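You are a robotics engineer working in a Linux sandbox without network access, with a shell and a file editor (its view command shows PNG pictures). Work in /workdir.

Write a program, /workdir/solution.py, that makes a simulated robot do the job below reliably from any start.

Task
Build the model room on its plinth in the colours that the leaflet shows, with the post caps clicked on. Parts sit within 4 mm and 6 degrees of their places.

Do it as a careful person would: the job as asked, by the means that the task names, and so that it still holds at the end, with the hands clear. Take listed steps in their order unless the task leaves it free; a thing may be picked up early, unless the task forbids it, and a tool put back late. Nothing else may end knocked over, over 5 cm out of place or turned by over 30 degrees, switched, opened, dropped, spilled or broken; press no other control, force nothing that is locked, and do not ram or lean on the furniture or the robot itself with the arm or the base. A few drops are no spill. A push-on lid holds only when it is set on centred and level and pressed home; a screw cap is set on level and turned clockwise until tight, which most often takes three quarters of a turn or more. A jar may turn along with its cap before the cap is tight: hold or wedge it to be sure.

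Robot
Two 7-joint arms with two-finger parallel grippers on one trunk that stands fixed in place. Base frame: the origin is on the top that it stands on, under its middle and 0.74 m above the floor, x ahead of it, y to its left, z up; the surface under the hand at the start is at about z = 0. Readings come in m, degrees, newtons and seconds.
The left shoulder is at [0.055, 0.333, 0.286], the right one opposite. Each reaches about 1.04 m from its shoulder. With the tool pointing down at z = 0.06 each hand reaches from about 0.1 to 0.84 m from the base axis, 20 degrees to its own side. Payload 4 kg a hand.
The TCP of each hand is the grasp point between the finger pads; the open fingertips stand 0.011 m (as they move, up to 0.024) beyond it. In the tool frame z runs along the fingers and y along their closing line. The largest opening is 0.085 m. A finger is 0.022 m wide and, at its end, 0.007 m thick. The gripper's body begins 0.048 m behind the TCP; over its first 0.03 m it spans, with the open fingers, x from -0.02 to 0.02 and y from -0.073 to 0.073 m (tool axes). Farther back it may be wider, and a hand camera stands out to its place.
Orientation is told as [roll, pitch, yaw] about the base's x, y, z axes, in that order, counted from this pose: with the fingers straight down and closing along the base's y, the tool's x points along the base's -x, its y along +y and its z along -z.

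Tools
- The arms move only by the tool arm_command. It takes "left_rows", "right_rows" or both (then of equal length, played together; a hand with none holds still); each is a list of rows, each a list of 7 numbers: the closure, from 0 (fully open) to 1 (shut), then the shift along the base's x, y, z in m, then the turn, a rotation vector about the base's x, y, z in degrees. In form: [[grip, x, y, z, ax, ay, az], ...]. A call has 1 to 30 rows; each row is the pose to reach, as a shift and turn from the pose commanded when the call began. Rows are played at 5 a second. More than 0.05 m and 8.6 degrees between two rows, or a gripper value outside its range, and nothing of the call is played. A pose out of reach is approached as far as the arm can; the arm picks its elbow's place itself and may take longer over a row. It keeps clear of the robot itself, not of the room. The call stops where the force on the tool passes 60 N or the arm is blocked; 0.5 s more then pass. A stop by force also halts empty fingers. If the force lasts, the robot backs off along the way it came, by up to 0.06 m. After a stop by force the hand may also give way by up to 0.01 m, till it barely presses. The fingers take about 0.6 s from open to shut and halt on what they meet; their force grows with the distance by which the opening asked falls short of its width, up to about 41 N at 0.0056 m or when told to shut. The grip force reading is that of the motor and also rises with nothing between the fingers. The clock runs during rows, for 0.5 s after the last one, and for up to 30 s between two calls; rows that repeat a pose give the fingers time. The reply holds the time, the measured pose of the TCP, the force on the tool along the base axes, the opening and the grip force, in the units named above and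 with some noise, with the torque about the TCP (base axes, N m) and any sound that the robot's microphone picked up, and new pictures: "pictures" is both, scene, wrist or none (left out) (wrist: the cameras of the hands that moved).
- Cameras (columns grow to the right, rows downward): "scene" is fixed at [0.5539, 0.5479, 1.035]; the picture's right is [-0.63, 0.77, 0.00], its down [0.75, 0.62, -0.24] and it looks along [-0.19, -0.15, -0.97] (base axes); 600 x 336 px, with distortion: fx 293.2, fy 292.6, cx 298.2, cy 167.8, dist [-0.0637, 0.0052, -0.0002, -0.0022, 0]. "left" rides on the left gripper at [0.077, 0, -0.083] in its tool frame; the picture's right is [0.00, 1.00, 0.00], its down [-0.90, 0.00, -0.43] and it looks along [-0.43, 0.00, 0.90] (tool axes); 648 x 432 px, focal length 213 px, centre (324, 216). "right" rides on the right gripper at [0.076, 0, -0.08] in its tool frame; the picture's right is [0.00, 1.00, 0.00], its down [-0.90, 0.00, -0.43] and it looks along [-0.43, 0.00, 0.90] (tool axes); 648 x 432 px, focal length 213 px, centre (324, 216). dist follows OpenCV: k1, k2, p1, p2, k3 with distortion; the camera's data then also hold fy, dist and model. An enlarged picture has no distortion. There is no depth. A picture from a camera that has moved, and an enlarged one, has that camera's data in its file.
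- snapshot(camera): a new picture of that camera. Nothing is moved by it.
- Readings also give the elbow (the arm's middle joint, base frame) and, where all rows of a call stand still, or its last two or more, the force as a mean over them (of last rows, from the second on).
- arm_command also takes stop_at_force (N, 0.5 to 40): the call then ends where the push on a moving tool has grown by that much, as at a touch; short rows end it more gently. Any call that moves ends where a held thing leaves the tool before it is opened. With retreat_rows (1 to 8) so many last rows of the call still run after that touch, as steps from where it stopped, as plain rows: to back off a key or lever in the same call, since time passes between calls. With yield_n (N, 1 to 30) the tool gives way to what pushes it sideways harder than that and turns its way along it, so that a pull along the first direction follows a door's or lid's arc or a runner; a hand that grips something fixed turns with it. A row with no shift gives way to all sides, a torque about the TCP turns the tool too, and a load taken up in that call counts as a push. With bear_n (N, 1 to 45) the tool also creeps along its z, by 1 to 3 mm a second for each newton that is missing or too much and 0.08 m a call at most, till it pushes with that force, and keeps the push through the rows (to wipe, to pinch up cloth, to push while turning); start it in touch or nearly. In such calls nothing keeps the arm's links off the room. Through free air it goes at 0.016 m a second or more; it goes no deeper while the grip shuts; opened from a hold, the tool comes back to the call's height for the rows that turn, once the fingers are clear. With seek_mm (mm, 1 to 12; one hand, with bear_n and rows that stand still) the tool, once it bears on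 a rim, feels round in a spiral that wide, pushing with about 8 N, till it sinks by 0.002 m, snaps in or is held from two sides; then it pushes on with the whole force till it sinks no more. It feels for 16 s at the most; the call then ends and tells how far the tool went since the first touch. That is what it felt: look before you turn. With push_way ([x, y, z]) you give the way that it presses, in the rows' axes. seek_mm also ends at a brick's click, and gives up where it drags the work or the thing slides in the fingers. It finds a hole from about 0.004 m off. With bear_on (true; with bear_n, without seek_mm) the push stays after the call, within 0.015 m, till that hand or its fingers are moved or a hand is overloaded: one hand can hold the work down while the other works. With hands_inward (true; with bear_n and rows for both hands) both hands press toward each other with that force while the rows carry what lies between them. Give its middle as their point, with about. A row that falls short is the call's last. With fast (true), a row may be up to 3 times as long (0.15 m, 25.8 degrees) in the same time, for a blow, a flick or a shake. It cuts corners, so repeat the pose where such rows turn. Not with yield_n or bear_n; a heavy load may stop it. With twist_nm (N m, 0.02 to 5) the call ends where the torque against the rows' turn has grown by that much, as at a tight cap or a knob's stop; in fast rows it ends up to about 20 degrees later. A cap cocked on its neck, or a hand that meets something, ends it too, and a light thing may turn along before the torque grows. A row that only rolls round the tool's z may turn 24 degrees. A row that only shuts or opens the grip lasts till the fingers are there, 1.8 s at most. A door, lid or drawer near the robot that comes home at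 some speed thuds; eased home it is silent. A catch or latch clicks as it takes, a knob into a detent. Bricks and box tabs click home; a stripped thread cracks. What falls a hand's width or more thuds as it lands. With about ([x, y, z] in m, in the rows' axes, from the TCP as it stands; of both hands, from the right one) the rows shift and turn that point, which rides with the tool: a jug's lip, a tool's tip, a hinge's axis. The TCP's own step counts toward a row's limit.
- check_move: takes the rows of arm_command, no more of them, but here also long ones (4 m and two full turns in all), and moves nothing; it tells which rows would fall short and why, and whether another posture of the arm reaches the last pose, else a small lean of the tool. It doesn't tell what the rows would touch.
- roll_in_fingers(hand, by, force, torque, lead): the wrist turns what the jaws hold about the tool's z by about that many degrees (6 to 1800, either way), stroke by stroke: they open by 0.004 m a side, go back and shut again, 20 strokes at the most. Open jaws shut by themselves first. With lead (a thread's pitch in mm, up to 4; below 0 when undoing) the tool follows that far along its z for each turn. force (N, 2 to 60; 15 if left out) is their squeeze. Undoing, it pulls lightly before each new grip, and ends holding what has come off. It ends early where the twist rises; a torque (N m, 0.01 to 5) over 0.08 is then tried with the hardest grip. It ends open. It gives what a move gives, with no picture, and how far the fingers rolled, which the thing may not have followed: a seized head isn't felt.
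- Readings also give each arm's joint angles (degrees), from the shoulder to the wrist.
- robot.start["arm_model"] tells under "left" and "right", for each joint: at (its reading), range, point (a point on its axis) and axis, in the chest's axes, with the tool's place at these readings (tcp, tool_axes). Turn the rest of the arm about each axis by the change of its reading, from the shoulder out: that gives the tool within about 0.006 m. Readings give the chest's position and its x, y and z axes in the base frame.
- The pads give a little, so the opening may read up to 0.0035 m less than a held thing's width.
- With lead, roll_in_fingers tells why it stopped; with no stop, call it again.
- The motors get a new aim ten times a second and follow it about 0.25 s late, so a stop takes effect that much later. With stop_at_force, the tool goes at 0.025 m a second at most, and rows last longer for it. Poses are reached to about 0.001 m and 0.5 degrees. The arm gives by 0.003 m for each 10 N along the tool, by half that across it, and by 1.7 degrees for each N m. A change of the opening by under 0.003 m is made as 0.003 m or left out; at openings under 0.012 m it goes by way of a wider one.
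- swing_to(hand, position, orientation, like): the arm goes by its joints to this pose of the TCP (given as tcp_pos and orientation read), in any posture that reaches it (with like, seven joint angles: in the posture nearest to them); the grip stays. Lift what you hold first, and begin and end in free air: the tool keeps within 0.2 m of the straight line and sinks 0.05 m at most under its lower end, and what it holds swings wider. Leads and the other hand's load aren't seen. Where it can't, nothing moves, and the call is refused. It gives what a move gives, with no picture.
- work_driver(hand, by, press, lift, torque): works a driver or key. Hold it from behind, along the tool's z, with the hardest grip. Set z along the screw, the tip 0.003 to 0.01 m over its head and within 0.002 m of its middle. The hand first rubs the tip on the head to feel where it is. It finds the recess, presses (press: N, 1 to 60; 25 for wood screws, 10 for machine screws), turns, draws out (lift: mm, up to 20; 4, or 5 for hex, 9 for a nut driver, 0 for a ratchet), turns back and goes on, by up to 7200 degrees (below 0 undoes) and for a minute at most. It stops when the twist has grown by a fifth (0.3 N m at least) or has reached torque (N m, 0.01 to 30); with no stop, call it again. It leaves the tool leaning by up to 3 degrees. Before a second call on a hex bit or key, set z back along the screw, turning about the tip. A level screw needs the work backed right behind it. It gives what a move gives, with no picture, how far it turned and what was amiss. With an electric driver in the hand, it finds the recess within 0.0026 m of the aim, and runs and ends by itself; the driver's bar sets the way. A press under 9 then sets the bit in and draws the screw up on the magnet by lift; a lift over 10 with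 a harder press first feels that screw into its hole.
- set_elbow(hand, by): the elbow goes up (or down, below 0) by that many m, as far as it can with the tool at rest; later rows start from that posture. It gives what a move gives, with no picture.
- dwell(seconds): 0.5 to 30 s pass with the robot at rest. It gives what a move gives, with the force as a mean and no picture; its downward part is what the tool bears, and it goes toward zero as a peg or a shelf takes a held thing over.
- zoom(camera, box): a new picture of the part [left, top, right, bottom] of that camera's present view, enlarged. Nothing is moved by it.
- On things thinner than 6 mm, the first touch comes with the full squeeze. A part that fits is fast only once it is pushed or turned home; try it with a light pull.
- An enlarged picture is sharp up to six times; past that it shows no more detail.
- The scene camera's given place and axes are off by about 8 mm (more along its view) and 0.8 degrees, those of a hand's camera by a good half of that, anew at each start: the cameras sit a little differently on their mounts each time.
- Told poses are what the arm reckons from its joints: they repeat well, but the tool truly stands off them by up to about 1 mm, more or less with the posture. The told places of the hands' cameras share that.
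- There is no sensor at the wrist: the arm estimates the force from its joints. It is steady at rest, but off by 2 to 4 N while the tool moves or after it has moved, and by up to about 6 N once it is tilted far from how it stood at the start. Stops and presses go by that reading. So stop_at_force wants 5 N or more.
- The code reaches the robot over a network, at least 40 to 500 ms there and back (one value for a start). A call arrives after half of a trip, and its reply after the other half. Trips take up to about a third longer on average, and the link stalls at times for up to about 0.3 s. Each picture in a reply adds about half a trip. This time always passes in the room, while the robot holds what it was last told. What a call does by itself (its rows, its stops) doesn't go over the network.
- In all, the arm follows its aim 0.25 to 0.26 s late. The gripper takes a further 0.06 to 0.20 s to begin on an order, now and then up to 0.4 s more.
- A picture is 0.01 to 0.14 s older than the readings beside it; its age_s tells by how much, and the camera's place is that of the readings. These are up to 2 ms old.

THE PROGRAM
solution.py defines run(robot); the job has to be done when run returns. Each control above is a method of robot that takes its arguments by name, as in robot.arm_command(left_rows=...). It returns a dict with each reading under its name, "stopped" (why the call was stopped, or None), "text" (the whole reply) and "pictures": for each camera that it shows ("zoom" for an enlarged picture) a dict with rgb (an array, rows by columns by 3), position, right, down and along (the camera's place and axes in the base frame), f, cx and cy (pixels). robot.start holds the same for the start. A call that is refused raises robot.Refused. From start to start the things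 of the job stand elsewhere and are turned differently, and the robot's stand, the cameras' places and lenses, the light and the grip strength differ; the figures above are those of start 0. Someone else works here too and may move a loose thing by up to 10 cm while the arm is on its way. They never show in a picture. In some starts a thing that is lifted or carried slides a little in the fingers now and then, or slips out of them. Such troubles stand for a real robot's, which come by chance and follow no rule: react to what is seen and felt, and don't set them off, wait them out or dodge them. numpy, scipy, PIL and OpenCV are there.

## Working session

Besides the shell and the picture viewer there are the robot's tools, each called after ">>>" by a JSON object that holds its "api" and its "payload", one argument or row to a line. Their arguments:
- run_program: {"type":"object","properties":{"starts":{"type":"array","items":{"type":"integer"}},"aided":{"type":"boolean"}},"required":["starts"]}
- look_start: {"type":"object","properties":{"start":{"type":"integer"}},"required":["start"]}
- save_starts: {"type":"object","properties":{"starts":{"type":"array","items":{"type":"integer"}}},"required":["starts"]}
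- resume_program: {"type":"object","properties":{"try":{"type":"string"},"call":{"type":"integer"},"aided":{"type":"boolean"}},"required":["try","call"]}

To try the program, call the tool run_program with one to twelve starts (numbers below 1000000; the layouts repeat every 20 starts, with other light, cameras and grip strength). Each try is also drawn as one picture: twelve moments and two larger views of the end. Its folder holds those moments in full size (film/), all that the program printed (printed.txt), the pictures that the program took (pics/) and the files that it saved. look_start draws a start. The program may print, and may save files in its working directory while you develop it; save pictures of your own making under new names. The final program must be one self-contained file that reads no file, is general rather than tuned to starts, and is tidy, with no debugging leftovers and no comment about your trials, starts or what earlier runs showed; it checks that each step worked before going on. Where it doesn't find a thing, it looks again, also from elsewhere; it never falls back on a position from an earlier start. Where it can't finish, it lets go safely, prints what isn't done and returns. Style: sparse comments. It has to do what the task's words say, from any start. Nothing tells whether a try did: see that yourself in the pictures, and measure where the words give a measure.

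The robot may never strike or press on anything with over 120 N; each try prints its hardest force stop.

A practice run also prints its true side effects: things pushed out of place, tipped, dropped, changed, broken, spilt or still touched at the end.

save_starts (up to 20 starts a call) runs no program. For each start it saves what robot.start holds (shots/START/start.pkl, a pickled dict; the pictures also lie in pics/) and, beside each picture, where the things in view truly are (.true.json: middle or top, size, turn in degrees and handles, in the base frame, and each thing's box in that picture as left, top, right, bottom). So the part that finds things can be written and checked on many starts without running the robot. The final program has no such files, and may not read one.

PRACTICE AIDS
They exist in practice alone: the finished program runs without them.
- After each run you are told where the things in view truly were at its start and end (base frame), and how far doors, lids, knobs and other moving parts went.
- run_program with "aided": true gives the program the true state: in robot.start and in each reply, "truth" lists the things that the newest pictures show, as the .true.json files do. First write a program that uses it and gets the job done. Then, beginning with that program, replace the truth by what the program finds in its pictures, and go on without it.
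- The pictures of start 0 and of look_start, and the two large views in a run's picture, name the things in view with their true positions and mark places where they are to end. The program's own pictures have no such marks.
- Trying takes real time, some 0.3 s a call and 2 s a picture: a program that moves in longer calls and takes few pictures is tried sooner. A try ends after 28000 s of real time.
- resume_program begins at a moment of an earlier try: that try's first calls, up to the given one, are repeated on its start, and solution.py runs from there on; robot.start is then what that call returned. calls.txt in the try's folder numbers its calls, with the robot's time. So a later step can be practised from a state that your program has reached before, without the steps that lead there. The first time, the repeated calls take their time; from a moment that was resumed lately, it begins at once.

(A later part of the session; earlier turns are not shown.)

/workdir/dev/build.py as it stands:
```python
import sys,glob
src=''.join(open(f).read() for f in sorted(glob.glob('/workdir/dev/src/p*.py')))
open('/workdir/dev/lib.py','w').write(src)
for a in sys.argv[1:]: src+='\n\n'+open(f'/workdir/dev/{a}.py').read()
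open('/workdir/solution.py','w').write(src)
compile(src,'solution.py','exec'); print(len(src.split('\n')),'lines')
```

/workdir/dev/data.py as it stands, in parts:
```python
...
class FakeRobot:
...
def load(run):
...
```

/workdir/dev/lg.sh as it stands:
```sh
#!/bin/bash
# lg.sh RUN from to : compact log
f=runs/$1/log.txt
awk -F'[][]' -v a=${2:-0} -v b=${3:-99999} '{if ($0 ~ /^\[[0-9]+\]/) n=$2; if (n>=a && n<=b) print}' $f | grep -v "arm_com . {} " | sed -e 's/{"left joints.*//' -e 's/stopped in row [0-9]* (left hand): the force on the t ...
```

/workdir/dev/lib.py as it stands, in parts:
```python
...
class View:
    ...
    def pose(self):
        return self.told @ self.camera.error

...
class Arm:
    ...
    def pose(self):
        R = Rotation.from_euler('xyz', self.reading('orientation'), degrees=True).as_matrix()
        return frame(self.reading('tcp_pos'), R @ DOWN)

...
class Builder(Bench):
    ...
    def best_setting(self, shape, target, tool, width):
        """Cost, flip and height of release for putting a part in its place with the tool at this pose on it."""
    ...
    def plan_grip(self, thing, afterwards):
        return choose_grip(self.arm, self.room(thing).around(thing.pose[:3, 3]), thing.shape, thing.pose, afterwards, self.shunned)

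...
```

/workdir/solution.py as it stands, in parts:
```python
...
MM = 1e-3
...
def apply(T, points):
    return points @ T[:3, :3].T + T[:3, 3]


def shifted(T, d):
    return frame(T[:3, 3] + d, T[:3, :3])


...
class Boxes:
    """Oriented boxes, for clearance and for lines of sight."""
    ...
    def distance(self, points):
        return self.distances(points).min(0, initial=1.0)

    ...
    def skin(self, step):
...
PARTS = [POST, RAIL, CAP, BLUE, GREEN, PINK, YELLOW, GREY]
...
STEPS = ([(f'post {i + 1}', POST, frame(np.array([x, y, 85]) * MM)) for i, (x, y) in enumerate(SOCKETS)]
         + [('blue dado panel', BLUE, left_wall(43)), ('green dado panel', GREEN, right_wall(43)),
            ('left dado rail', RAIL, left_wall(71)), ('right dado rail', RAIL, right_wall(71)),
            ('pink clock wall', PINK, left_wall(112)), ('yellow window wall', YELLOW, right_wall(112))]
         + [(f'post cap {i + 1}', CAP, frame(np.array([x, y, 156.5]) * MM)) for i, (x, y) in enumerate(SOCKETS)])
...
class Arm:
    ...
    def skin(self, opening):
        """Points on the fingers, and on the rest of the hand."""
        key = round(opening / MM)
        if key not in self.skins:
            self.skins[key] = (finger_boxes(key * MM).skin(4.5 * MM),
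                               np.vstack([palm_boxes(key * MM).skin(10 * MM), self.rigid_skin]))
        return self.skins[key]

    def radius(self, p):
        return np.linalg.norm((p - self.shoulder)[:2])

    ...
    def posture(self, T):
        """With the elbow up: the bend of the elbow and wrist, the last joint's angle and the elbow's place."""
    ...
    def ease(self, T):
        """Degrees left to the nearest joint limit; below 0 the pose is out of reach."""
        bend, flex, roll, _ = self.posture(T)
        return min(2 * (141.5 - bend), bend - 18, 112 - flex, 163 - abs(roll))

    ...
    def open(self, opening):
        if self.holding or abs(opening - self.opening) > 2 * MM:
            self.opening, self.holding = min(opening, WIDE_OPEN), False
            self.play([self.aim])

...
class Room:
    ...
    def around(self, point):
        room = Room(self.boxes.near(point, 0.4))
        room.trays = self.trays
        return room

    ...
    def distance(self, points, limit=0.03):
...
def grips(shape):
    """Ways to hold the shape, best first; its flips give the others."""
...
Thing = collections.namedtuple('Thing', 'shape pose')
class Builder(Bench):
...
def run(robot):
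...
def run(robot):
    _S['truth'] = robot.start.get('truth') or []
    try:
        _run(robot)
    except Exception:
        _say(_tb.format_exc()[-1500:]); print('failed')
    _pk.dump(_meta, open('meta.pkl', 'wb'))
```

```bash
cd /workdir && python3 dev/build.py && cp dev/sol_024.py solution.py && cat > dev/t27.py <<'EOF'
from data import *
def planner(run,n):
    p=pickle.load(open(f'/workdir/runs/{run}/plan{n}.pkl','rb'))
    s=int(run.split('start')[1])%20
    st=pickle.load(open(f'/workdir/shots/{s}/start.pkl','rb'))
    r=FakeRobot(); r.start=st; b=Builder(r)
    if p['side']=='right': b.arm,b.helper=b.helper,b.arm
    b.loose=[Thing(PARTS[i],T) for i,T in p['loose']]; b.trays=p['trays']; b.stands=Boxes(**p['stands']); b.other_hand=Boxes(**p['other']); b.plinth=p['plinth']
    b.built={n:(s,T) for n,s,T in STEPS if n in p['built']}; b.tops=p['tops']; b.shunned=p['shunned']
    return b,Thing(PARTS[p['thing'][0]],p['thing'][1])
if __name__=='__main__':
    b,th=planner('024_start13',131)
    name,sh,T=STEPS[3]; arm=b.arm
    seat=b.seat(sh,T)[0]; print(seat[:3,3],arm.radius(seat[:3,3]))
    room=b.room().around(seat[:3,3])
    for g in grips(sh)[:40]:
      if abs(g.tool[0,3])<.03 and not g.across:
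        out=[]
        for f in sh.flips:
            for early in (0,.016,.034):
                G=shifted(seat@f@g.tool,early*Z)
                fi,bo=(apply(G,p) for p in arm.skin(g.width+8*MM))
                out.append(f"{arm.ease(G):.0f},{arm.ease(shifted(G,.1*Z)):.0f}/{min(room.distance(fi+r*Z) for r in (0,.015,.04,.07))*1e3:.0f},{min(room.distance(bo+r*Z) for r in (0,.015,.04,.07))*1e3:.0f}")
        print(np.round(g.tool[:3,3]*1e3),round(np.degrees(np.arctan2(g.tool[0,2],-g.tool[2,2]))),f'{g.cost:.1f}',' '.join(out))
    print([arm.posture(seat@f@grips(sh)[0].tool)[:3] for f in sh.flips])
EOF
cd dev && python3 t27.py; python3 t15.py 213
```

```text
1960 lines
[0.37707851 0.26348037 0.042769  ] 0.3239036171884932
[11.  0. 10.] -85 0.1 -18,-60/8,-25 -24,-77/-3,-25 -31,-77/-5,-25 -17,-21/1,-3 -18,-22/-5,-5 -18,-23/-6,-5
[-11.   0.  10.] 85 0.1 -17,-21/1,-3 -18,-22/-5,-5 -18,-23/-6,-5 -18,-60/8,-25 -24,-77/-3,-25 -31,-77/-5,-25
[11.  0. 11.] -85 0.2 -19,-61/7,-25 -24,-77/-3,-25 -31,-77/-5,-25 -17,-21/1,-3 -18,-22/-5,-5 -18,-23/-6,-5
[-11.   0.  11.] 85 0.2 -17,-21/1,-3 -18,-22/-5,-5 -18,-23/-6,-5 -19,-61/7,-25 -24,-77/-3,-25 -31,-77/-5,-25
[11.  0. 12.] -75 0.3 -39,-77/10,-25 -45,-77/-3,-25 -54,-77/-6,-25 -14,-13/-2,-4 -14,-14/-6,-4 -14,-15/-6,-3
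[-11.   0.  12.] 75 0.3 -7,-12/-2,-4 -7,-14/-6,-4 -8,-15/-6,-3 -39,-77/10,-25 -45,-77/-3,-25 -54,-77/-6,-25
[14.  0. 10.] -85 0.3 -18,-60/9,-25 -24,-77/-1,-25 -31,-77/-6,-25 -18,-21/0,-3 -18,-22/-5,-4 -19,-23/-6,-4
[-14.   0.  10.] 85 0.3 -18,-21/0,-3 -18,-22/-5,-4 -19,-23/-6,-4 -18,-60/9,-25 -24,-77/-1,-25 -31,-77/-6,-25
[(np.float64(118.54602069079276), np.float64(80.08993373892928), np.float64(107.6542738896362)), (np.float64(65.26965975346094), np.float64(115.45924712658548), np.float64(101.61718578435607))]
213 [42.  2.] p0.3p0 p0.1p0 p0.0p0 d2.7p0 d7.8p0(3s) r0.8p0 rTURN[0.1 ease25,25,22 camz-1 back1.2]1.0p0(4s) w1.2p0 w1.4p0 c0.8p0 c1.1p0 c0.2p0
```

```bash
cd /workdir/dev && cat > t28.py <<'EOF'
from t27 import *
b,th=planner('024_start13',131)
name,sh,T=STEPS[3]; arm=b.arm
seat=b.seat(sh,T)[0]; print(seat[:3,3],arm.radius(seat[:3,3]),b.tops)
room=b.room().around(seat[:3,3])
for t in b.loose: print(t.shape.kind,t.shape.colour,np.round(t.pose[:3,3]*1e3))
for g in grips(sh):
  pit=round(np.degrees(np.arctan2(g.tool[0,2],-g.tool[2,2])))
  if abs(g.tool[0,3])<.016 and not g.across and abs(pit)<6 and g.cost<4:
    out=[]
    for f in sh.flips:
        for early in (0,.016,.034):
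            G=shifted(seat@f@g.tool,early*Z)
            fi,bo=(apply(G,p) for p in arm.skin(g.width+8*MM))
            out.append(f"{arm.ease(G):.0f},{arm.ease(shifted(G,.1*Z)):.0f}/{min(room.distance(fi+r*Z) for r in (0,.015,.04,.07))*1e3:.1f},{min(room.distance(bo+r*Z) for r in (0,.015,.04,.07))*1e3:.1f}")
    print(np.round(g.tool[:3,3]*1e3),pit,f'{g.cost:.1f}',' '.join(out), b.best_setting(sh,T,g.tool,g.width)[::2])
p=b.plan_grip(th,lambda g:b.best_setting(sh,T,g.tool,g.width)[0]); print(p and (p[0],p[2].tool))
EOF
python3 t28.py | head -50
```

```text
[0.37707851 0.26348037 0.042769  ] 0.3239036171884932 {'post 1': array([-0.07233494,  0.07225864,  0.14796151]), 'post 2': array([0.07214869, 0.07241303, 0.14799756]), 'post 3': array([-0.0722787 , -0.07213579,  0.14797468])}
rail white [479. 673.   7.]
wall yellow [259. 106.  42.]
cap gold [473. 567.   9.]
cap gold [340. 646.  16.]
rail white [395. 497.   6.]
cap gold [340. 534.  16.]
dado green [391. 107.  28.]
wall pink [347. 107.  40.]
rail white [367. 245. 164.]
[ 1.  0. 20.] -5 1.2 17,32/0.7,-5.5 18,35/-5.8,-5.7 21,39/-5.8,-5.9 -9,-9/-2.1,-6.0 -9,-9/-5.7,-5.8 -9,-9/-5.5,-5.9 (inf, 0)
[-1.  0. 20.] 5 1.2 36,50/-2.1,-6.0 38,53/-5.7,-5.8 40,54/-5.5,-5.9 -5,-6/0.7,-5.5 -5,-6/-5.8,-5.7 -5,-6/-5.8,-5.9 (inf, 0)
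[ 0.  0. 20.] 0 1.2 27,41/-0.7,-6.0 28,44/-5.8,-5.4 30,48/-5.8,-5.2 -7,-7/-0.7,-6.0 -7,-7/-5.8,-5.4 -7,-7/-5.8,-5.2 (inf, 0)
[ 0.  0. 23.] 0 1.6 27,42/-1.2,-5.4 29,45/-6.0,-5.2 31,49/-6.0,-5.4 -7,-7/-1.2,-5.4 -7,-7/-6.0,-5.2 -7,-7/-6.0,-5.4 (inf, 0)
[ 1.  0. 23.] -5 1.6 17,32/-1.2,-5.8 19,36/-5.8,-5.7 21,40/-5.6,-5.5 -9,-9/-2.7,-5.6 -9,-9/-5.9,-5.8 -9,-9/-5.8,-5.4 (inf, 0)
[-1.  0. 23.] 5 1.6 37,51/-2.7,-5.6 38,54/-5.9,-5.8 40,54/-5.8,-5.4 -5,-6/-1.2,-5.8 -5,-6/-5.8,-5.7 -5,-6/-5.6,-5.5 (inf, 0)
[ 0.  0. 29.] 0 2.5 27,43/-5.4,-5.3 29,46/-5.8,-5.1 32,50/-5.8,-5.3 -7,-7/-5.4,-5.3 -7,-7/-5.8,-5.1 -7,-7/-5.8,-5.3 (inf, 0)
[ 2.  0. 29.] -5 2.6 17,33/-5.6,-5.2 19,37/-5.8,-5.5 22,41/-6.0,-5.8 -9,-9/-5.1,-5.7 -9,-9/-5.4,-5.9 -9,-9/-5.5,-5.3 (inf, 0)
[-2.  0. 29.] 5 2.6 38,52/-5.1,-5.7 39,55/-5.4,-5.9 41,52/-5.5,-5.3 -5,-6/-5.6,-5.2 -5,-6/-5.8,-5.5 -5,-6/-6.0,-5.8 (inf, 0)
[13.  0. 20.] -5 2.6 13,28/2.3,-5.6 14,32/-5.8,-5.6 17,36/-5.8,-5.1 -9,-9/-6.0,-5.2 -9,-9/-5.6,-5.4 -9,-9/-5.7,-5.4 (inf, 0)
[-13.   0.  20.] 5 2.6 41,54/-6.0,-5.2 42,57/-5.6,-5.4 44,54/-5.7,-5.4 -4,-5/2.3,-5.6 -4,-5/-5.8,-5.6 -5,-5/-5.8,-5.1 (inf, 0)
[-11.   0.  20.] -5 2.7 21,36/-5.6,-5.7 23,39/-5.9,-5.8 25,43/-5.8,-6.0 -9,-8/3.0,-5.5 -9,-8/-5.5,-5.9 -9,-8/-6.0,-5.4 (inf, 0)
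[11.  0. 20.] 5 2.7 32,46/3.0,-5.5 34,49/-5.5,-5.9 36,53/-6.0,-5.4 -5,-6/-5.6,-5.7 -6,-6/-5.9,-5.8 -6,-6/-5.8,-6.0 (inf, 0)
[-12.   0.  20.] 0 2.7 31,45/-5.0,-5.2 32,48/-5.2,-5.6 35,52/-5.1,-5.2 -7,-7/2.6,-6.0 -7,-7/-5.7,-5.6 -7,-7/-5.9,-5.9 (inf, 0)
[12.  0. 20.] 0 2.7 22,37/2.6,-6.0 24,40/-5.7,-5.6 26,44/-5.9,-5.9 -8,-8/-5.0,-5.2 -8,-8/-5.2,-5.6 -8,-8/-5.1,-5.2 (inf, 0)
[-11.   0.  23.] -5 3.0 21,36/-5.5,-5.7 23,39/-6.0,-5.9 25,43/-5.7,-5.6 -9,-8/0.3,-5.1 -9,-8/-5.3,-5.8 -9,-8/-5.9,-5.6 (inf, 0)
[11.  0. 23.] 5 3.0 32,47/0.3,-5.1 34,50/-5.3,-5.8 36,53/-5.9,-5.6 -5,-6/-5.5,-5.7 -6,-6/-6.0,-5.9 -6,-6/-5.7,-5.6 (inf, 0)
[-12.   0.  23.] 0 3.1 31,45/-5.3,-5.1 33,49/-5.4,-5.2 35,52/-5.3,-5.5 -7,-7/-0.2,-5.6 -7,-7/-5.5,-5.9 -7,-7/-5.8,-5.1 (inf, 0)
[12.  0. 23.] 0 3.1 23,38/-0.2,-5.6 24,41/-5.5,-5.9 27,45/-5.8,-5.1 -8,-8/-5.3,-5.1 -8,-8/-5.4,-5.2 -8,-8/-5.3,-5.5 (inf, 0)
[13.  0. 23.] -5 3.1 13,29/-0.3,-4.8 15,32/-5.7,-5.3 17,36/-5.7,-5.2 -9,-9/-5.8,-4.8 -9,-9/-6.0,-5.2 -9,-9/-5.7,-5.8 (inf, 0)
[-13.   0.  23.] 5 3.1 41,55/-5.8,-4.8 43,56/-6.0,-5.2 45,53/-5.7,-5.8 -4,-5/-0.3,-4.8 -4,-5/-5.7,-5.3 -5,-5/-5.7,-5.2 (inf, 0)
[ 0.  0. 32.] 0 3.1 28,43/-5.7,-5.8 30,47/-6.0,-5.3 32,51/-6.0,-5.5 -7,-7/-5.7,-5.8 -7,-7/-6.0,-5.3 -7,-7/-6.0,-5.5 (inf, 0)
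[ 2.  0. 32.] -5 3.2 18,34/-5.8,-5.5 20,37/-5.8,-5.6 22,41/-5.6,-5.5 -9,-9/-5.4,-5.3 -9,-9/-5.8,-5.5 -9,-9/-5.8,-5.8 (inf, 0)
[-2.  0. 32.] 5 3.2 38,53/-5.4,-5.3 40,55/-5.8,-5.5 42,52/-5.8,-5.8 -5,-6/-5.8,-5.5 -5,-6/-5.8,-5.6 -5,-6/-5.6,-5.5 (inf, 0)
[-10.   0.  29.] -5 3.9 22,37/-5.7,-5.5 23,40/-5.4,-5.8 26,44/-6.0,-5.6 -9,-8/-5.0,-5.5 -9,-8/-5.5,-5.9 -9,-8/-5.9,-5.4 (inf, 0)
[10.  0. 29.] 5 3.9 33,48/-5.0,-5.5 35,51/-5.5,-5.9 37,53/-5.9,-5.4 -5,-6/-5.7,-5.5 -6,-6/-5.4,-5.8 -6,-6/-6.0,-5.6 (inf, 0)
[ 0.  0. 35.] 0 3.9 28,44/-6.0,-5.2 30,47/-5.4,-5.5 32,51/-6.0,-5.0 -7,-7/-6.0,-5.2 -7,-7/-5.4,-5.5 -7,-7/-6.0,-5.0 (inf, 0)
None
```

```bash
cd /workdir && awk -F'[][]' '$2>=213 && $2<=240' runs/024_start13/moves.txt | cut -c1-150; grep -n "rail/whi" runs/024_start13/log.txt | cut -c1-140| head; sed -n '214,240p' runs/024_start13/calls.txt | cut -c1-200 | head -12
```

```text
[213] arm l stop=7 (400.9,-133.4,40.0) F (-0.4,0.1,0.8) w 0.0221  
[214] arm l  (400.8,-133.3,40.1) F (-0.4,0.3,1.0) w 0.0059  
[215] arm l  (401.1,-134.0,69.1) F (-0.9,-0.7,-0.7) w 0.0059  
[216] arm r  (366.9,-217.3,330.2) F (-0.7,-0.5,-0.2) w 0.036  
[217] arm l  (400.9,-132.7,202.9) F (0.3,0.7,-6.2) w 0.0059  
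[218] arm r  (371.0,-179.7,334.9) F (-5.5,-13.3,4.6) w 0.0373  
[219] arm l  (407.4,-126.3,226.4) F (10.7,6.4,-13.7) w 0.0059  
[220] arm r  (372.9,-122.9,338.6) F (-20.0,-44.1,14.4) w 0.037  
[221] arm l  (373.2,328.8,212.8) F (0.2,0.5,1.3) w 0.0059  
[222] arm l  (372.9,327.8,244.0) F (0.7,0.8,-1.2) w 0.0059  
[223] arm l  (380.5,335.8,204.4) F (-0.9,-0.4,1.1) w 0.0059  
[225] arm l  (380.5,335.3,204.6) F (-2.0,0.8,1.8) w 0.0059  
[227] arm l  (380.0,335.9,205.1) F (-1.4,-0.4,-0.8) w 0.0059  
[229] arm l  (379.8,335.9,235.2) F (-1.3,-0.4,-1.2) w 0.0059  
[230] arm l  (379.1,-80.0,318.8) F (-6.6,16.7,0.4) w 0.0063  
[231] arm l  (378.8,-96.1,320.4) F (-10.3,31.9,3.0) w 0.0073  
[232] arm l  (378.8,-99.0,335.1) F (-12.0,24.4,-20.9) w 0.0073  
[233] arm l  (376.5,-109.5,370.4) F (-6.8,7.1,-14.5) w 0.0059  
[234] arm l  (384.5,-103.3,334.0) F (-3.7,8.6,7.9) w 0.0059  
[235] arm l  (384.5,-103.5,357.2) F (-0.9,8.6,-5.1) w 0.0059  
[236] arm l  (385.4,-102.0,379.0) F (0.6,9.6,-16.3) w 0.0059  
[237] arm l  (379.1,-106.1,335.6) F (-3.2,10.0,6.2) w 0.0059  
214 502.1 s arm_command
215 503.4 s arm_command
216 505.6 s arm_command
217 507.6 s arm_command
218 508.8 s arm_command
219 509.8 s arm_command
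220 511.5 s arm_command
221 515.3 s arm_command
222 516.3 s arm_command
223 517.5 s arm_command
224 517.6 s zoom
225 521.9 s arm_command
```

```bash
cd /workdir && cat dev/src/p3_vision.py
```

```text
# ---------------------------------------------------------------- pictures

def told_pose(picture):
    U, _, V = np.linalg.svd(np.column_stack([picture[k] for k in ('right', 'down', 'along')]))
    return frame(picture['position'], U @ V)


class Camera:
    """A camera, with what has been learnt of its true place and its colour cast."""

    def __init__(self, picture, tool=np.eye(4)):
        self.mount = inv(tool) @ told_pose(picture)
        self.f, self.centre = picture['f'], np.array([picture['cx'], picture['cy']])
        self.size = np.array(picture['rgb'].shape[1::-1])
        self.error, self.balance = np.eye(4), np.ones(3, np.float32)

    def frame_box(self, tool, points):
        """The part of the picture, at most six times enlarged, that holds the points."""
        q = apply(inv(tool @ self.mount @ self.error), points)
        pixels = np.clip(self.centre + self.f * q[:, :2] / np.maximum(q[:, 2:], 0.01), 0, self.size)
        low, high = pixels.min(0), pixels.max(0)
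        size = 6 * np.ceil(np.clip(((high - low) / self.size).max(), 1 / 6, 1) * self.size[0] / 6) * self.size / self.size[0]
        corner = np.clip((low + high - size) / 2, 0, self.size - size).astype(int)
        return [int(v) for v in (*corner, *np.round(corner + size))]


def ramp(v, zero, one):
    return np.clip((v - zero) / (one - zero), 0, 1)


def sample(image, pixels):
    at = pixels.astype(np.float32).reshape(-1, 1, 2)
    parts = [cv2.remap(image, at[i:i + 30000], None, cv2.INTER_LINEAR, borderMode=cv2.BORDER_REPLICATE)
             for i in range(0, len(at), 30000)]
    return np.concatenate(parts or [np.zeros((0, 1) + image.shape[2:])]).reshape(pixels.shape[:-1] + image.shape[2:])


class View:
    def __init__(self, picture, camera, hand=None):
        self.camera, self.hand = camera, hand or Boxes()
        self.told, self.rgb = told_pose(picture), np.asarray(picture['rgb'])
        self.f = np.array([picture['f'], picture.get('fy', picture['f'])])
        self.centre = np.array([picture['cx'], picture['cy']]) - 0.5
        self.size = np.array(self.rgb.shape[1::-1])
        self.lens = list(picture['dist']) if picture.get('dist') is not None else None
        self.maps, self.heed = {}, None

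    @property
    def pose(self):
        return self.told @ self.camera.error

    @property
    def eye(self):
        return self.pose[:3, 3]

    def project(self, points, margin=1):
        """The pixels of the points, and whether they lie in the picture."""
        q = apply(inv(self.pose), points)
        flat = q[..., :2] / np.maximum(q[..., 2:], 1e-3)
        inside = q[..., 2] > 0.02
        if self.lens:
            r2 = (flat ** 2).sum(-1, keepdims=True)
            inside &= r2[..., 0] < 2.5
            flat = flat * (1 + self.lens[0] * r2 + self.lens[1] * r2 ** 2)
        pixels = self.centre + self.f * flat
        return pixels, inside & np.all((pixels >= margin) & (pixels <= self.size - 1 - margin), -1)

    def smooth(self):
        if 'rgb' not in self.maps:
            rgb = cv2.GaussianBlur(self.rgb.astype(np.float32), (0, 0), 0.8) * self.camera.balance
            red = rgb[..., 0][tint(rgb, 'wood') > 0.5]
            exposure = np.clip(np.percentile(red, 70) / 170, 0.7, 1.3) if len(red) > 5000 else 1
            self.maps['rgb'] = rgb / np.float32(exposure)
        return self.maps['rgb']

    def tint(self, colour):
        """How much each pixel looks like that colour, from 0 to 1."""
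        if colour not in self.maps:
            self.maps[colour] = tint(self.smooth(), colour).astype(np.float32)
        return self.maps[colour]

    def ignoring(self, loops):
        """The same view, with the edges along these closed lines taken as explained."""
        view = copy.copy(self)
        view.heed = np.ones(self.rgb.shape[:2], np.float32)
        for loop in loops:
            pixels = np.clip(self.project(loop)[0], -1e4, 1e4)
            cv2.polylines(view.heed, [(16 * pixels).astype(np.int32)], True, 0.0, 2 + int(self.f[0] / 250), shift=4)
        return view

    def cover(self, boxes):
        """The pixels that the boxes cover."""
        mask = np.zeros(self.rgb.shape[:2], np.uint8)
        for corners in boxes.corners():
            pixels = np.clip(self.project(corners)[0], -1e4, 1e4)
            if (apply(inv(self.pose), corners)[:, 2] > 0).all():
                cv2.fillConvexPoly(mask, cv2.convexHull(pixels.round().astype(np.int32)), 1)
        return mask > 0


# Lowest and highest hue, their tolerance, lowest and highest saturation.
HUES = {'pink': (-12, 12, 9, 0.21, 0.55), 'green': (105, 158, 16, 0.21, 0.6), 'blue': (208, 238, 9, 0.34, 0.8),
        'grey': (205, 235, 12, 0.14, 0.24), 'wood': (24, 40, 4, 0.24, 0.6), 'table': (33.5, 40, 2, 0.2, 0.52),
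        'tray': (24, 31.8, 2, 0.3, 0.65)}


def tint(rgb, colour):
    hue, saturation, value = cv2.split(cv2.cvtColor(rgb, cv2.COLOR_RGB2HSV))
    hue = (hue + 60) % 360 - 60

    def band(low, high, soft):
        return ramp(hue, low - soft, low) * ramp(hue, high + soft, high)

    if colour == 'white':
        warmth = (rgb[..., 0] - rgb[..., 2]) / (value + 1)
        pale = ramp(saturation + 0.001 * np.minimum(value, 190), 0.385, 0.305)
        return pale * ramp(value + 600 * np.clip(warmth, -0.1, 0.13), 115, 150)
    if colour in ('gold', 'yellow'):
        rich = ramp(saturation + 0.03 * (hue - 30), 0.68, 0.82) * ramp(value, 30, 55)
        shine = np.maximum(ramp(saturation, 0.3, 0.42), ramp(value, 190, 220) * (colour == 'gold'))
        return rich * shine * band(27 if colour == 'gold' else 40, 60, 5)
    low, high, soft, faint, strong = HUES[colour]
    return (band(low, high, soft) * ramp(saturation, faint - 0.08, faint) * ramp(saturation, strong + 0.08, strong)
            * ramp(value, 14, 26))


def share_seen(views, colour, points, screens):
    """For each point, the share of the views that see it in which it has the colour."""
    yes, seen = 0, 0
    for view in views:
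        pixels, inside = view.project(points)
        clear = inside * sample((~view.cover(screens + view.hand.grown(2 * MM))).astype(np.float32), pixels)
        yes, seen = yes + clear * sample(view.tint(colour), pixels), seen + clear
    return yes / (seen + 0.05)


def balance_on_plinth(views, plinth):
    points = apply(plinth, np.array([p for t in range(-55, 56, 5) for p in ((t, 78, 22), (-78, t, 22))]) * MM)
    seen = [sample(view.rgb, pixels[inside]) for view in views for pixels, inside in [view.project(points)]]
    white = np.median(np.vstack(seen), 0)
    views[0].camera.balance = (white.mean() / white).astype(np.float32)
    for view in views:
        view.maps.clear()


# ---------------------------------------------------------------- fitting a shape to pictures

BLUR = 0.2 * MM  # how much larger or smaller than it is a part may look


def visible_edges(shape, pose, view, screens):
    """Edge samples in sight: own point, pixel, outward normal, gain per metre of shift, and whether the colour ends."""
    eye = apply(inv(pose), view.eye)
    point, tangent, face1, face2, sort = np.split(shape.edges, [3, 6, 9, 12], 1)
    sort, sight = sort[:, 0], unit(eye - point)
    lit1, lit2 = (sight * face1).sum(1), (sight * face2).sum(1)
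    rim = (lit1 > 0) != (lit2 > 0)
    keep = np.where(sort == MARK, lit2 > 0.2, rim | ((sort != SMOOTH) & (np.minimum(lit1, lit2) > (0.03 if shape.kind in PANELS else 0.1))))
    keep &= np.abs((sight * tangent).sum(1)) < 0.95
    keep &= view.project(apply(pose, point), 4)[1]
    point, tangent, sight, sort, rim = point[keep], tangent[keep], sight[keep], sort[keep], rim[keep]
    across = unit(np.cross(tangent, sight))
    outward = np.where((sort == MARK)[:, None], face1[keep], face1[keep] + face2[keep])
    across *= np.where((across * outward).sum(1) < 0, -1, 1)[:, None]
    body, others = shape.boxes.grown(-0.4 * MM), (screens + view.hand.grown(1.5 * MM)).at(inv(pose))
    keep = ~body.hides(eye, point) & ~others.hides(eye, point + 1.5 * MM * sight)
    ends = (sort == MARK) | (rim & (sort != DETAIL) & ~body.hides(eye, point + 1.5 * MM * across, np.inf))
    point, tangent, across, ends = point[keep], tangent[keep], across[keep], ends[keep]
    pixel, ahead, beside = (view.project(apply(pose, point + 1e-4 * d))[0] for d in (0 * tangent, tangent, across))
    normal = unit((ahead - pixel)[:, ::-1] * (1, -1))
    gain = ((beside - pixel) * normal).sum(1) / 1e-4
    return point, across, pixel, normal * np.sign(gain)[:, None], np.abs(gain), ends


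def match_edges(shape, pose, view, screens, reach):
    """For each edge sample in sight, how far off the picture's best edge lies and how good it is."""
    point, across, pixel, normal, gain, ends = visible_edges(shape, pose, view, screens)
    steps = np.arange(-15, 16)
    stride = np.maximum(reach * gain / 11, 0.5)
    line = pixel[:, None] + (stride[:, None] * steps)[..., None] * normal[:, None]
    rgb, like = sample(view.smooth(), line), sample(view.tint(shape.colour), line)
    slope = np.linalg.norm(rgb[:, 2:] - rgb[:, :-2], axis=2)[:, 2:-2] / np.minimum(2 * stride, 3)[:, None]
    slope /= rgb.mean(2)[:, 3:-3] + 60
    inner = (like[:, :-6] + like[:, 1:-5]) / 2
    outer = (like[:, 6:] + like[:, 5:-1]) / 2
    offsets = stride[:, None] * steps[3:-3]
    merit = slope / (slope + 0.08) * np.where(ends[:, None], 0.25 + 0.75 * np.clip(inner - outer, -0.2, 1), 0.5 * np.maximum(inner, outer) + 0.1)
    if view.heed is not None:
        merit *= np.maximum(sample(view.heed, line[:, 3:-3]), 0.1)
    peak = np.zeros_like(merit, bool)
    peak[:, 1:-1] = (slope[:, 1:-1] >= slope[:, :-2]) & (slope[:, 1:-1] > slope[:, 2:])
    nearness = np.exp(-0.5 * (offsets / np.maximum(0.7 * reach * gain, 1.5)[:, None]) ** 2)
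    best = np.clip((merit * peak * nearness).argmax(1), 1, merit.shape[1] - 2)
    rows = np.arange(len(best))
    before, here, after = (slope[rows, best + k] for k in (-1, 0, 1))
    shift = offsets[rows, best] + stride * np.clip(0.5 * (before - after) / (before - 2 * here + after - 1e-9), -0.5, 0.5)
    return point, across, shift / gain, (merit * peak)[rows, best].clip(0), np.hypot(0.25 * MM, 0.5 / gain), ends


def surface(shape, pose, views, screens):
    """The share of the shape, where it is in sight, that has its colour, and how much it looks like metal there."""
    points, likes, lights = apply(pose, shape.skin[::1 if shape is CAP else 3] * 0.9), [], []
    for view in views:
        pixels, inside = view.project(points)
        pixels = pixels[inside & ~(screens + view.hand).hides(view.eye, points)]
        likes.append(sample(view.tint(shape.colour), pixels))
        lights.append(sample(view.smooth(), pixels)[:, 1])
    likes, lights = np.concatenate(likes), np.concatenate(lights)
    dim, usual, bright = np.percentile(np.r_[lights[likes > 0.8], 128], (8, 50, 92))
    return likes.sum() / (len(likes) + 2), ramp(1 - dim / bright, 0.1, 0.3) * (0.5 + 0.5 * ramp(usual, 122, 104))


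def cap_faces(pose, views, screens):
    """Over 1 where the underside shows the bore; under 1 where it does not, or where the top shows a hole."""
    votes = []
    for view in views:
        side = np.sign((view.eye - pose[:3, 3]) @ pose[:3, 2])
        rings = apply(pose, np.array([[r * bearing(a) + 8 * side * Z for a in range(0, 360, 20)] for r in (2, 3.3, 7.5, 9)]) * MM)
        pixels, inside = view.project(rings)
        hidden = (screens + view.hand).hides(view.eye, rings.reshape(-1, 3))
        if inside.all() and not hidden.any() and angle(view.eye - pose[:3, 3], side * pose[:3, 2]) < 68:
            light = sample(view.smooth(), pixels)[..., 1] + 1
            middle = np.percentile(light[:2], 15) / np.percentile(light[2:], 30)
            votes.append(1 - 0.5 * ramp(middle, 0.6, 0.35) if side > 0 else 0.7 + 0.5 * ramp(middle, 0.85, 0.6))
    return np.mean(votes) if votes else 1.0


def twist(T):
    return np.r_[T[:3, 3], np.radians(rotvec(T[:3, :3]))]


def untwist(v):
    return frame(v[:3], Rotation.from_rotvec(v[3:]).as_matrix())


def leeway(shift, degrees):
    """How far a pose may be off, along and about its own axes."""
    return np.r_[np.broadcast_to(shift, 3) * MM, np.radians(np.broadcast_to(degrees, 3))]


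class Fit:
    """A shape's pose as the edges in the views show it; with a camera, that camera's error is found as well."""

    def __init__(self, shape, guess, views, spread, screens=None, reach=(10, 7, 5, 3, 2, 1.2, 1.2), camera=None, start=None):
        self.shape, self.pose, screens = shape, guess if start is None else start, screens or Boxes()
        spread = np.r_[spread, leeway(6, 0.8) if camera else np.full(6, 1e-7), BLUR]
        for r in reach:
            found = [match_edges(shape, self.pose, view, screens, r * MM) for view in views]
            point, across, shift, merit, noise, ends = map(np.concatenate, zip(*found))
            J = np.c_[across, np.cross(point, across), np.zeros((len(point), 6)), ends]
            if camera:
                J[:, 6:12] = np.vstack([self.camera_rows(view, *f[:2]) for view, f in zip(views, found)])
            off = np.r_[twist(inv(guess) @ self.pose), twist(camera.error) if camera else np.zeros(6), 0]
            step = np.zeros(13)
            for scale in (1, 0.6, 0.35, 0.25):
                miss = (shift - J @ step) / np.maximum(scale * r * MM, 1.3 * noise)
                weight = merit * np.where(ends, 1, 0.5) / (1 + miss ** 2) ** 2 / (4 * noise ** 2 + (0.5 * r * MM) ** 2)
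                H = J.T @ (J * weight[:, None]) + np.diag(spread ** -2)
                step = np.linalg.solve(H, J.T @ (weight * shift) - off / spread ** 2)
            self.pose = self.pose @ untwist(step[:6])
            if camera:
                camera.error = camera.error @ untwist(step[6:12])
        hit = ramp(merit, 0.04, 0.25) * np.exp(-0.5 * ((shift - J @ step) / (2 * noise)) ** 2)
        self.count = int(ends.sum())
        self.score = hit[ends].sum() / (self.count + 5)
        self.match = self.score + 0.3 * hit[~ends].sum() / ((~ends).sum() + 5)
        fill, metal = surface(shape, self.pose, views, screens)
        self.quality = self.match * ramp(fill, 0.15, 0.6)
        if shape is CAP:
            self.quality *= metal * cap_faces(self.pose, views, screens)

    def camera_rows(self, view, point, across):
        T = inv(view.pose) @ self.pose
        q, g = apply(T, point), across @ T[:3, :3].T
        return -np.hstack([g, np.cross(q, g)])


# ---------------------------------------------------------------- finding the plinth

def plinth_pattern(yaw, cell):
    ticks = np.arange(-0.145, 0.1451, cell / 2)
    x, y = np.moveaxis(np.stack(np.meshgrid(ticks, ticks, indexing='ij'), -1) @ turn(Z, yaw)[:2, :2] / MM, -1, 0)
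    white = (np.maximum(abs(x), abs(y)) < 95) & (np.maximum(abs(x - 13), abs(y + 13)) > 74)
    for sx, sy in SOCKETS:
        white &= np.maximum(abs(x - sx), abs(y - sy)) > 7
    near = np.maximum(abs(x), abs(y)) < 112
    pattern = cv2.GaussianBlur(white.astype(np.float32), (0, 0), 1.5)[::2, ::2]
    return pattern, near[::2, ::2].astype(np.float32)


def plinth_guesses(view, cell=0.005):
    """Poses where the view shows a white border round a wooden floor, with how well, best first."""
    xs, ys = np.arange(-0.1, 0.9, cell), np.arange(-1.0, 1.0, cell)
    grid = np.stack(np.meshgrid(xs, ys, [DECK], indexing='ij'), -1)[:, :, 0]
    pixels, inside = view.project(grid)
    seen = (inside & ~view.hand.hides(view.eye, grid.reshape(-1, 3)).reshape(inside.shape)).astype(np.float32)
    rgb = sample(view.smooth(), pixels) + 10
    pale = (rgb.min(-1) / rgb.max(-1) * ramp(rgb.min(-1), 50, 130)).astype(np.float32) * seen
    best, best_yaw = 0, 0
    for yaw in range(0, 360, 6):
        pattern, near = plinth_pattern(yaw, cell)
        n, p, pp, a, aa, ap = (cv2.filter2D(image, -1, kernel * near, borderType=cv2.BORDER_CONSTANT) for image, kernel in (
            (seen, 1), (seen, pattern), (seen, pattern ** 2), (pale, 1), (pale ** 2, 1), (pale, pattern)))
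        n = np.maximum(n, 1)
        match = (ap - a * p / n) / np.sqrt((np.maximum(aa - a * a / n, 0) + 0.002 * n) * (np.maximum(pp - p * p / n, 0) + 1))
        match *= np.sqrt(n / near.sum())
        best, best_yaw = np.maximum(best, match), np.where(match > best, yaw, best_yaw)
    peaks = np.argwhere((best == ndimage.maximum_filter(best, 21)) & (best > 0.4))
    return sorted(((float(best[i, j]), frame((xs[i], ys[j], 0), turn(Z, best_yaw[i, j]))) for i, j in peaks), key=lambda g: -g[0])


# ---------------------------------------------------------------- finding the parts

VOXEL = 4 * MM


class Hull:
    """For each colour, how far the views agree that a cell over the table has it."""

    def __init__(self, views, colours, centre, radius, known):
        ticks = [np.arange(c - radius, c + radius, VOXEL) for c in centre[:2]] + [np.arange(VOXEL / 2, 0.18, VOXEL)]
        self.grid = np.stack(np.meshgrid(*ticks, indexing='ij'), -1).astype(np.float32)
        self.seen = np.zeros(self.grid.shape[:3], np.float32)
        self.yes = {colour: self.seen.copy() for colour in colours}
        for view in views:
            T = inv(view.pose).astype(np.float32)
            q = self.grid.reshape(len(self.grid), -1, 3) @ T[:3, :3].T + T[:3, 3]
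            pixels = (view.centre + view.f * q[..., :2] / np.maximum(q[..., 2:], 1e-4)).astype(np.float32)
            clear = ~view.cover(view.hand.grown(3 * MM) + known.grown(1.5 * MM))
            for total, image in [(self.seen, np.float32(1))] + [(self.yes[c], view.tint(c)) for c in colours]:
                total += cv2.remap(clear * image, pixels, None, cv2.INTER_LINEAR).reshape(total.shape)

    def cells(self, colour):
        lead = self.yes[colour] - 0.8 * (self.seen - self.yes[colour])
        return self.grid[(lead > 0.9) & (lead > 0.72 * ndimage.maximum_filter(lead, 9))].astype(float)

    def bars(self):
        """Middles and directions of white bars as long as a post or a rail, best first."""
        share = ndimage.gaussian_filter((self.yes['white'] / (self.seen + 0.5)) ** 2, 0.6)
        bulk = ndimage.uniform_filter(share, (13, 13, 5))
        index = np.argwhere((share > 0.3) & (share - bulk > 0.1) & (share > 0.8 * ndimage.maximum_filter(share, 3)))
        share = np.pad(share, 26)
        strides = np.array(share.strides) // share.itemsize
        start, best, best_way = (index + 26) @ strides, np.zeros(len(index)), np.zeros((len(index), 3))

        def mean(offsets, power=1.0):
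            steps = np.round(offsets / VOXEL).astype(int) @ strides
            return np.mean([share.flat[start + k] ** power for k in steps], 0) ** (1 / power)

        for tilt in range(0, 91, 10):
            for yaw in np.linspace(0, 360, max(1, int(40 * np.sin(np.radians(tilt)))), endpoint=False):
                u, v, way = (turn(Z, yaw) @ turn(Y, tilt)).T
                line = np.linspace(-0.052, 0.052, 9)[:, None] * way
                flank = np.maximum(*(mean(np.vstack([line[::2] + 0.024 * w, line[::2] - 0.024 * w])) for w in (u, v)))
                merit = mean(line, 0.5) - flank - 0.3 * mean(np.outer((-0.088, -0.076, 0.076, 0.088), way))
                best_way[merit > best], best = way, np.maximum(merit, best)
        found, points = [], self.grid[tuple(index.T)].astype(float)
        while len(found) < 12 and best.max(initial=0) > 0.12:
            middle, way = points[best.argmax()], best_way[best.argmax()]
            found.append((middle, way))
            along = np.clip((points - middle) @ way, -0.065, 0.065)
            best[np.linalg.norm(points - middle - along[:, None] * way, axis=1) < 0.022] = 0
        return found


def clusters(points, link):
    if not len(points):
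        return []
    index = np.round((points - points.min(0)) / VOXEL).astype(int)
    filled = np.zeros(index.max(0) + 1, bool)
    filled[tuple(index.T)] = True
    labels = ndimage.label(ndimage.maximum_filter(filled, link), np.ones((3, 3, 3)))[0][tuple(index.T)]
    return sorted((points[labels == k] for k in np.unique(labels)), key=len, reverse=True)


def main_axes(points):
    return np.linalg.svd(points - points.mean(0), full_matrices=False)[2]


def bar_guesses(shape, middle, way):
    if shape is RAIL:
        R = axes(np.cross(Z, way), np.cross(way, np.cross(Z, way)))
        return [frame(middle, R @ turn(X, roll)) for roll in (0, 90)] if abs(way[2]) < 0.8 else []
    if abs(way[2]) > 0.9:
        return [frame(np.r_[middle[:2], 0.09], turn(Z, yaw)) for yaw in (0, 30, 60)]
    return [frame(middle, axes(np.cross(Z, way), sign * way)) for sign in (1, -1)]


def panel_guesses(shape, cloud):
    along, across, _ = main_axes(cloud)
    if not 0.07 < np.ptp(cloud @ along) < 0.19:
        return []
    guesses, level = [], unit(along * (1, 1, 0))
    for x, z in ((level, Z), (along, across), (along, -across), (level, np.cross(Z, level))):
        R = axes(np.cross(z, x), z)
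        low, middle, high = np.percentile(cloud @ R, (2, 50, 98), axis=0)
        upright = z[2] > 0.5
        if z[2] > -0.5:
            height = high[2] - shape.size[2] / 2 if upright else (low[2] + high[2]) / 2
            guesses.append(frame(R @ ((low[0] + high[0]) / 2, middle[1], height), R))
    return guesses


def cap_guesses(middle):
    leaning = [turn(bearing(a), tilt) for tilt, step in ((30, 90), (90, 60), (145, 90), (180, 360)) for a in range(0, 360, step)]
    return [frame(middle, R) for R in [np.eye(3)] + leaning]


def candidates(hull, shapes):
    """For each thing that may be one of these parts, the shapes and poses that it may have."""
    found = []
    white = [shape for shape in shapes if shape.colour == 'white']
    if white:
        found += [[(shape, T) for shape in white for T in bar_guesses(shape, *bar)] for bar in hull.bars()]
    for shape in shapes:
        if shape is CAP:
            clouds = [c for c in clusters(hull.cells('gold'), 1) if len(c) > 8 and np.ptp(c[:, :2], axis=0).max() < 0.07]
            found += [[(CAP, frame(np.maximum(c.mean(0), (-9, -9, 0.009))))] for c in clouds[:12]]
        elif shape not in white:
            clouds = [c for c in clusters(hull.cells(shape.colour), 3)[:4] if len(c) > 30]
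            found += [[(shape, T) for T in panel_guesses(shape, c)] for c in clouds]
    return [guesses for guesses in found if guesses]


def best_fit(guesses, views, screens, spread=leeway(12, 15)):
    return max((Fit(shape, T, views, spread, screens) for shape, T in guesses), key=lambda fit: fit.quality)
```

```bash
cd /workdir && cat dev/t22.py; dev/lg.sh 024_start6 0 9999 200 | grep -A60 "pink clock wall t=" | grep -v "^  *[a-z]*/\|inspect" | head -70
```

```text
from data import *
D=[]
for run in sys.argv[2:]:
    V=run_views(run); ns=sorted(V); last=-99
    for a,b in zip(ns,ns[1:]):
        m=V[b].m
        if b!=a+1 or not m['held'] or PARTS[m['held'][0]].kind not in sys.argv[1]: continue
        if not V[ns[ns.index(a)-1]].m['held'] or last<0: first=m['held'][1]
        last=b
        sh=PARTS[m['held'][0]]; r=FakeRobot()
        class A: pass
        B=Builder.__new__(Builder); B.arm=A(); B.arm.pose=m['tool']; B.arm.tip=lambda: apply(m['tool'],fingertip(m['width'])*Z)
        B.plinth=m['plinth']; B.built={n:(s,T) for n,s,T in STEPS if n in m['built']}; B.other_hand=Boxes(); B.held=(sh,m['held'][1]); B.grasped=first
        try: f=B.measure_hold([V[a],V[b]])
        except Askew: print(run,b,'ASKEW'); continue
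        e,_,t=err(sh,f.pose,dict(truth=m['truth'])); d=f.pose[:3,:3].T@(f.pose[:3,3]-true_pose(t)[:3,3])*1e3
        D.append(np.r_[d,angle(f.pose[:3,2],Z)-min(t['tilt'],180-t['tilt']),f.match])
        if len(sys.argv)<5 or abs(d[0])>1.4 or abs(d[2])>3.5 or abs(angle(f.pose[:3,2],Z)-min(t['tilt'],180-t['tilt']))>1.8: print(run,b,sh.colour,f'm{f.match:.2f} n{f.count}',d.round(1),f'tilt {angle(f.pose[:3,2],Z):.1f} true {t["tilt"]}')
print(len(D),'rms',np.sqrt(np.mean(np.square(D),0)).round(2),'mean',np.mean(D,0).round(2),'minmatch',np.min(D,0)[-1].round(2))
[315] do =========== pink clock wall t=601 cpu=58
[321]  pick wall/pin q1.04 s0.78 n391 (359.2,93.2,43.1)y-71.2t0.0 true(359,94,42)y109t0 grip(0,0,28) pitch0 cost0.6 open22
[326]  pick -> w0.0059
[330]  measure_hold -> wall/pin q1.00 s0.85 n85 (446.6,329.3,221.3)y-116.1t3.9 true(445,328,226)y-116t0 hold(1.3,0.6,33.3)(0.1,3.9,0.2)
[330]  measure_pegs -> (-72.0,71.7) (-72.1,-72.0)
[333]  measure_hold -> wall/pin q0.95 s0.85 n80 (444.6,327.1,209.7)y-115.5t4.7 true(443,327,206)y-116t4 hold(-0.3,0.8,25.2)(0.1,-0.8,0.0)
[333]  measure_pegs -> (-72.0,71.7) (-72.3,-72.1)
[336]  measure_hold -> wall/pin q0.99 s0.83 n83 (445.5,329.2,194.6)y-116.1t4.0 true(444,328,199)y-116t1 hold(1.4,0.4,33.2)(0.1,3.2,0.1)
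[336]  measure_pegs -> (-72.0,71.7) (-72.2,-72.0)
[339]  measure_hold -> wall/pin q0.97 s0.81 n91 (445.3,329.0,206.3)y-115.6t1.1 true(444,327,207)y-115t3 hold(1.7,0.9,29.3)(0.1,4.1,0.2)
[339]  measure_pegs -> (-72.0,71.7) (-72.2,-72.1)
[342]  slide_in -> False tcp(444.3,328.9,208.4) seat(444.1,328.7,141.6) (0,) true(443,326,180)y-116t9
[347]  measure_hold -> wall/pin q0.98 s0.80 n80 (446.2,327.9,222.5)y64.3t2.8 true(447,330,228)y64t8 hold(1.9,-0.2,33.7)(0.0,1.2,-0.0)
[347]  measure_pegs -> (-71.6,71.8) (-72.2,-72.1)
[350]  measure_hold -> wall/pin q0.99 s0.81 n80 (445.2,329.6,196.4)y63.9t1.4 true(446,331,207)y64t6 hold(0.7,-0.1,38.6)(0.0,-0.2,0.0)
[350]  measure_pegs -> (-71.7,71.8) (-72.2,-72.1)
[355]  slide_in -> False tcp(445.6,329.0,205.4) seat(445.0,328.9,150.5) (0,) true(446,330,177)y64t5
[360]  measure_hold -> wall/pin q1.00 s0.82 n85 (445.9,328.3,231.5)y-116.2t1.7 true(444,326,236)y-116t4 hold(1.6,0.6,33.6)(0.1,1.5,0.1)
[360]  measure_pegs -> (-71.7,71.8) (-72.3,-71.9)
[363]  measure_hold -> wall/pin q1.01 s0.83 n94 (444.1,327.1,196.6)y-116.3t1.4 true(443,326,207)y-116t6 hold(0.7,0.6,38.4)(0.1,0.0,0.2)
[363]  measure_pegs -> (-71.7,71.8) (-72.2,-71.9)
[368]  slide_in -> False tcp(445.2,328.1,205.2) seat(444.9,327.5,150.8) (0,) true(445,327,177)y-116t5
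[372]  measure_hold -> wall/pin q1.04 s0.86 n94 (445.1,329.1,227.0)y-115.8t1.2 true(443,327,237)y-116t5 hold(1.3,0.5,38.4)(0.1,1.2,0.2)
[372]  measure_pegs -> (-71.7,71.8) (-72.2,-71.8)
[375]  measure_hold -> wall/pin q1.02 s0.84 n84 (444.5,327.4,207.1)y-115.7t2.2 true(443,326,212)y-116t6 hold(0.3,0.5,33.1)(0.1,-1.1,0.1)
[375]  measure_pegs -> (-71.7,71.8) (-72.2,-71.9)
[379]  slide_in -> False tcp(443.9,328.0,206.2) seat(443.1,327.8,145.3) (0,) true(444,327,178)y-116t4
[383]  measure_hold -> wall/pin q0.99 s0.81 n86 (445.0,329.6,226.4)y-115.9t2.1 true(443,327,231)y-116t4 hold(1.6,0.5,33.5)(0.1,1.0,0.2)
[383]  measure_pegs -> (-71.7,71.8) (-72.2,-71.8)
[386]  measure_hold -> wall/pin q0.99 s0.81 n88 (443.5,327.0,201.8)y-115.8t2.1 true(442,326,207)y-116t6 hold(0.2,0.7,33.1)(0.1,-1.2,0.1)
[386]  measure_pegs -> (-71.7,71.8) (-72.1,-71.9)
[389]  slide_in -> False tcp(443.8,327.1,213.0) seat(443.4,326.9,145.4) (0,) true(443,326,184)y-116t5
[393]  measure_hold -> wall/pin q1.00 s0.82 n86 (445.8,329.5,226.8)y-115.9t1.9 true(444,327,232)y-116t4 hold(1.6,0.6,33.6)(0.1,0.7,0.2)
[393]  measure_pegs -> (-71.7,71.8) (-72.1,-71.9)
[396]  measure_hold -> wall/pin q0.97 s0.81 n86 (445.0,328.7,205.7)y-115.9t0.6 true(443,326,207)y-116t6 hold(2.0,0.5,29.4)(0.1,0.9,0.2)
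[396]  measure_pegs -> (-71.7,71.8) (-72.2,-71.9)
[399]  slide_in -> False tcp(443.5,328.2,209.2) seat(443.8,327.6,141.8) (0,) true(443,326,181)y-116t8
[403]  measure_hold -> wall/pin q1.01 s0.83 n86 (444.5,327.7,226.9)y-115.9t1.3 true(443,325,228)y-116t8 hold(1.6,0.7,29.4)(0.1,-0.4,0.2)
[403]  measure_pegs -> (-71.7,71.8) (-72.1,-71.8)
[406]  measure_hold -> wall/pin q1.08 s0.90 n93 (443.8,326.6,198.3)y-115.8t1.6 true(442,325,203)y-116t6 hold(0.4,0.8,33.4)(0.1,-2.2,0.1)
[406]  measure_pegs -> (-71.7,71.8) (-72.1,-71.9)
[409]  slide_in -> False tcp(444.2,326.2,212.4) seat(443.4,326.8,145.6) (0,) true(444,326,184)y-115t5
[413]  measure_hold -> wall/pin q1.02 s0.86 n88 (444.5,328.1,227.0)y-115.3t0.2 true(443,327,232)y-115t5 hold(0.2,0.7,33.3)(0.1,-2.3,0.1)
[413]  measure_pegs -> (-71.7,71.8) (-72.1,-71.9)
[416]  measure_hold -> wall/pin q1.02 s0.87 n84 (444.7,328.6,201.7)y-115.9t0.8 true(443,327,207)y-116t5 hold(0.3,0.5,33.5)(0.1,-1.6,0.1)
[416]  measure_pegs -> (-71.7,71.8) (-72.1,-71.9)
[420]  slide_in -> False tcp(444.0,327.4,207.0) seat(443.6,327.2,145.8) (0,) true(444,326,179)y-116t9
[421]  !! do Trouble('the wall would not go in')
[422] do =========== pink clock wall t=712 cpu=65
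[425]   !! measure_hold Askew('the wall has shifted too far in the fingers')
[426] put_aside left
[432] put_aside -> (379.8,799.1,0.0)
[432] do =========== pink clock wall t=730 cpu=65
[438]  pick wall/pin q1.18 s0.90 n370 (381.2,799.7,34.6)y55.8t0.0 true(381,801,34)y-124t0 grip(0,0,28) pitch0 cost0.6 open22
[443]  pick -> w0.0059
[447]  measure_hold -> wall/pin q1.02 s0.86 n86 (445.3,327.3,226.6)y-116.0t0.3 true(445,328,227)y-116t0 hold(0.4,0.7,28.5)(0.3,0.1,0.0)
[447]  measure_pegs -> (-71.7,71.8) (-72.1,-71.9)
[450]  measure_hold -> wall/pin q0.99 s0.83 n80 (444.6,327.6,205.7)y-116.0t0.2 true(444,328,202)y-116t0 hold(0.2,0.7,24.9)(0.3,-0.3,0.0)
[450]  measure_pegs -> (-71.7,71.8) (-72.0,-72.0)
[460]  slide_in -> True tcp(444.8,327.8,140.2) seat(444.0,327.9,137.2) (0,) true(445,328,112)y-116t0
[468]  find_in_place -> off(-0.3,0.4,0.5)t0.2 seat(444.8,328.1,112.1) true(445,328,112)y-116t0
[468]  measure_pegs -> (-72.0,71.9) (72.0,71.9) (-72.2,-72.0)
[468] do =========== yellow window wall t=789 cpu=67
[474]  pick wall/yel q0.99 s0.74 n415 (275.9,64.9,43.8)y-71.2t0.0 true(275,65,42)y109t0 grip(0,0,28) pitch0 cost0.6 open22
[479]  pick -> w0.0059
[483]  measure_hold -> wall/yel q1.04 s0.88 n92 (349.9,297.2,226.3)y154.4t0.4 true(350,298,225)y154t0 hold(0.3,1.0,28.0)(0.1,0.1,-0.2)
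[483]  measure_pegs -> (-71.8,72.3) (72.0,71.9)
[486]  measure_hold -> wall/yel q1.06 s0.88 n86 (349.3,294.4,201.4)y154.3t1.2 true(349,296,200)y154t0 hold(0.7,0.6,28.8)(0.0,1.0,-0.2)
[486]  measure_pegs -> (-71.8,72.3) (72.0,71.9)
[489]  slide_in -> False tcp(349.0,294.7,207.9) seat(348.7,295.1,140.8) (0,) true(348,295,179)y154t3
```

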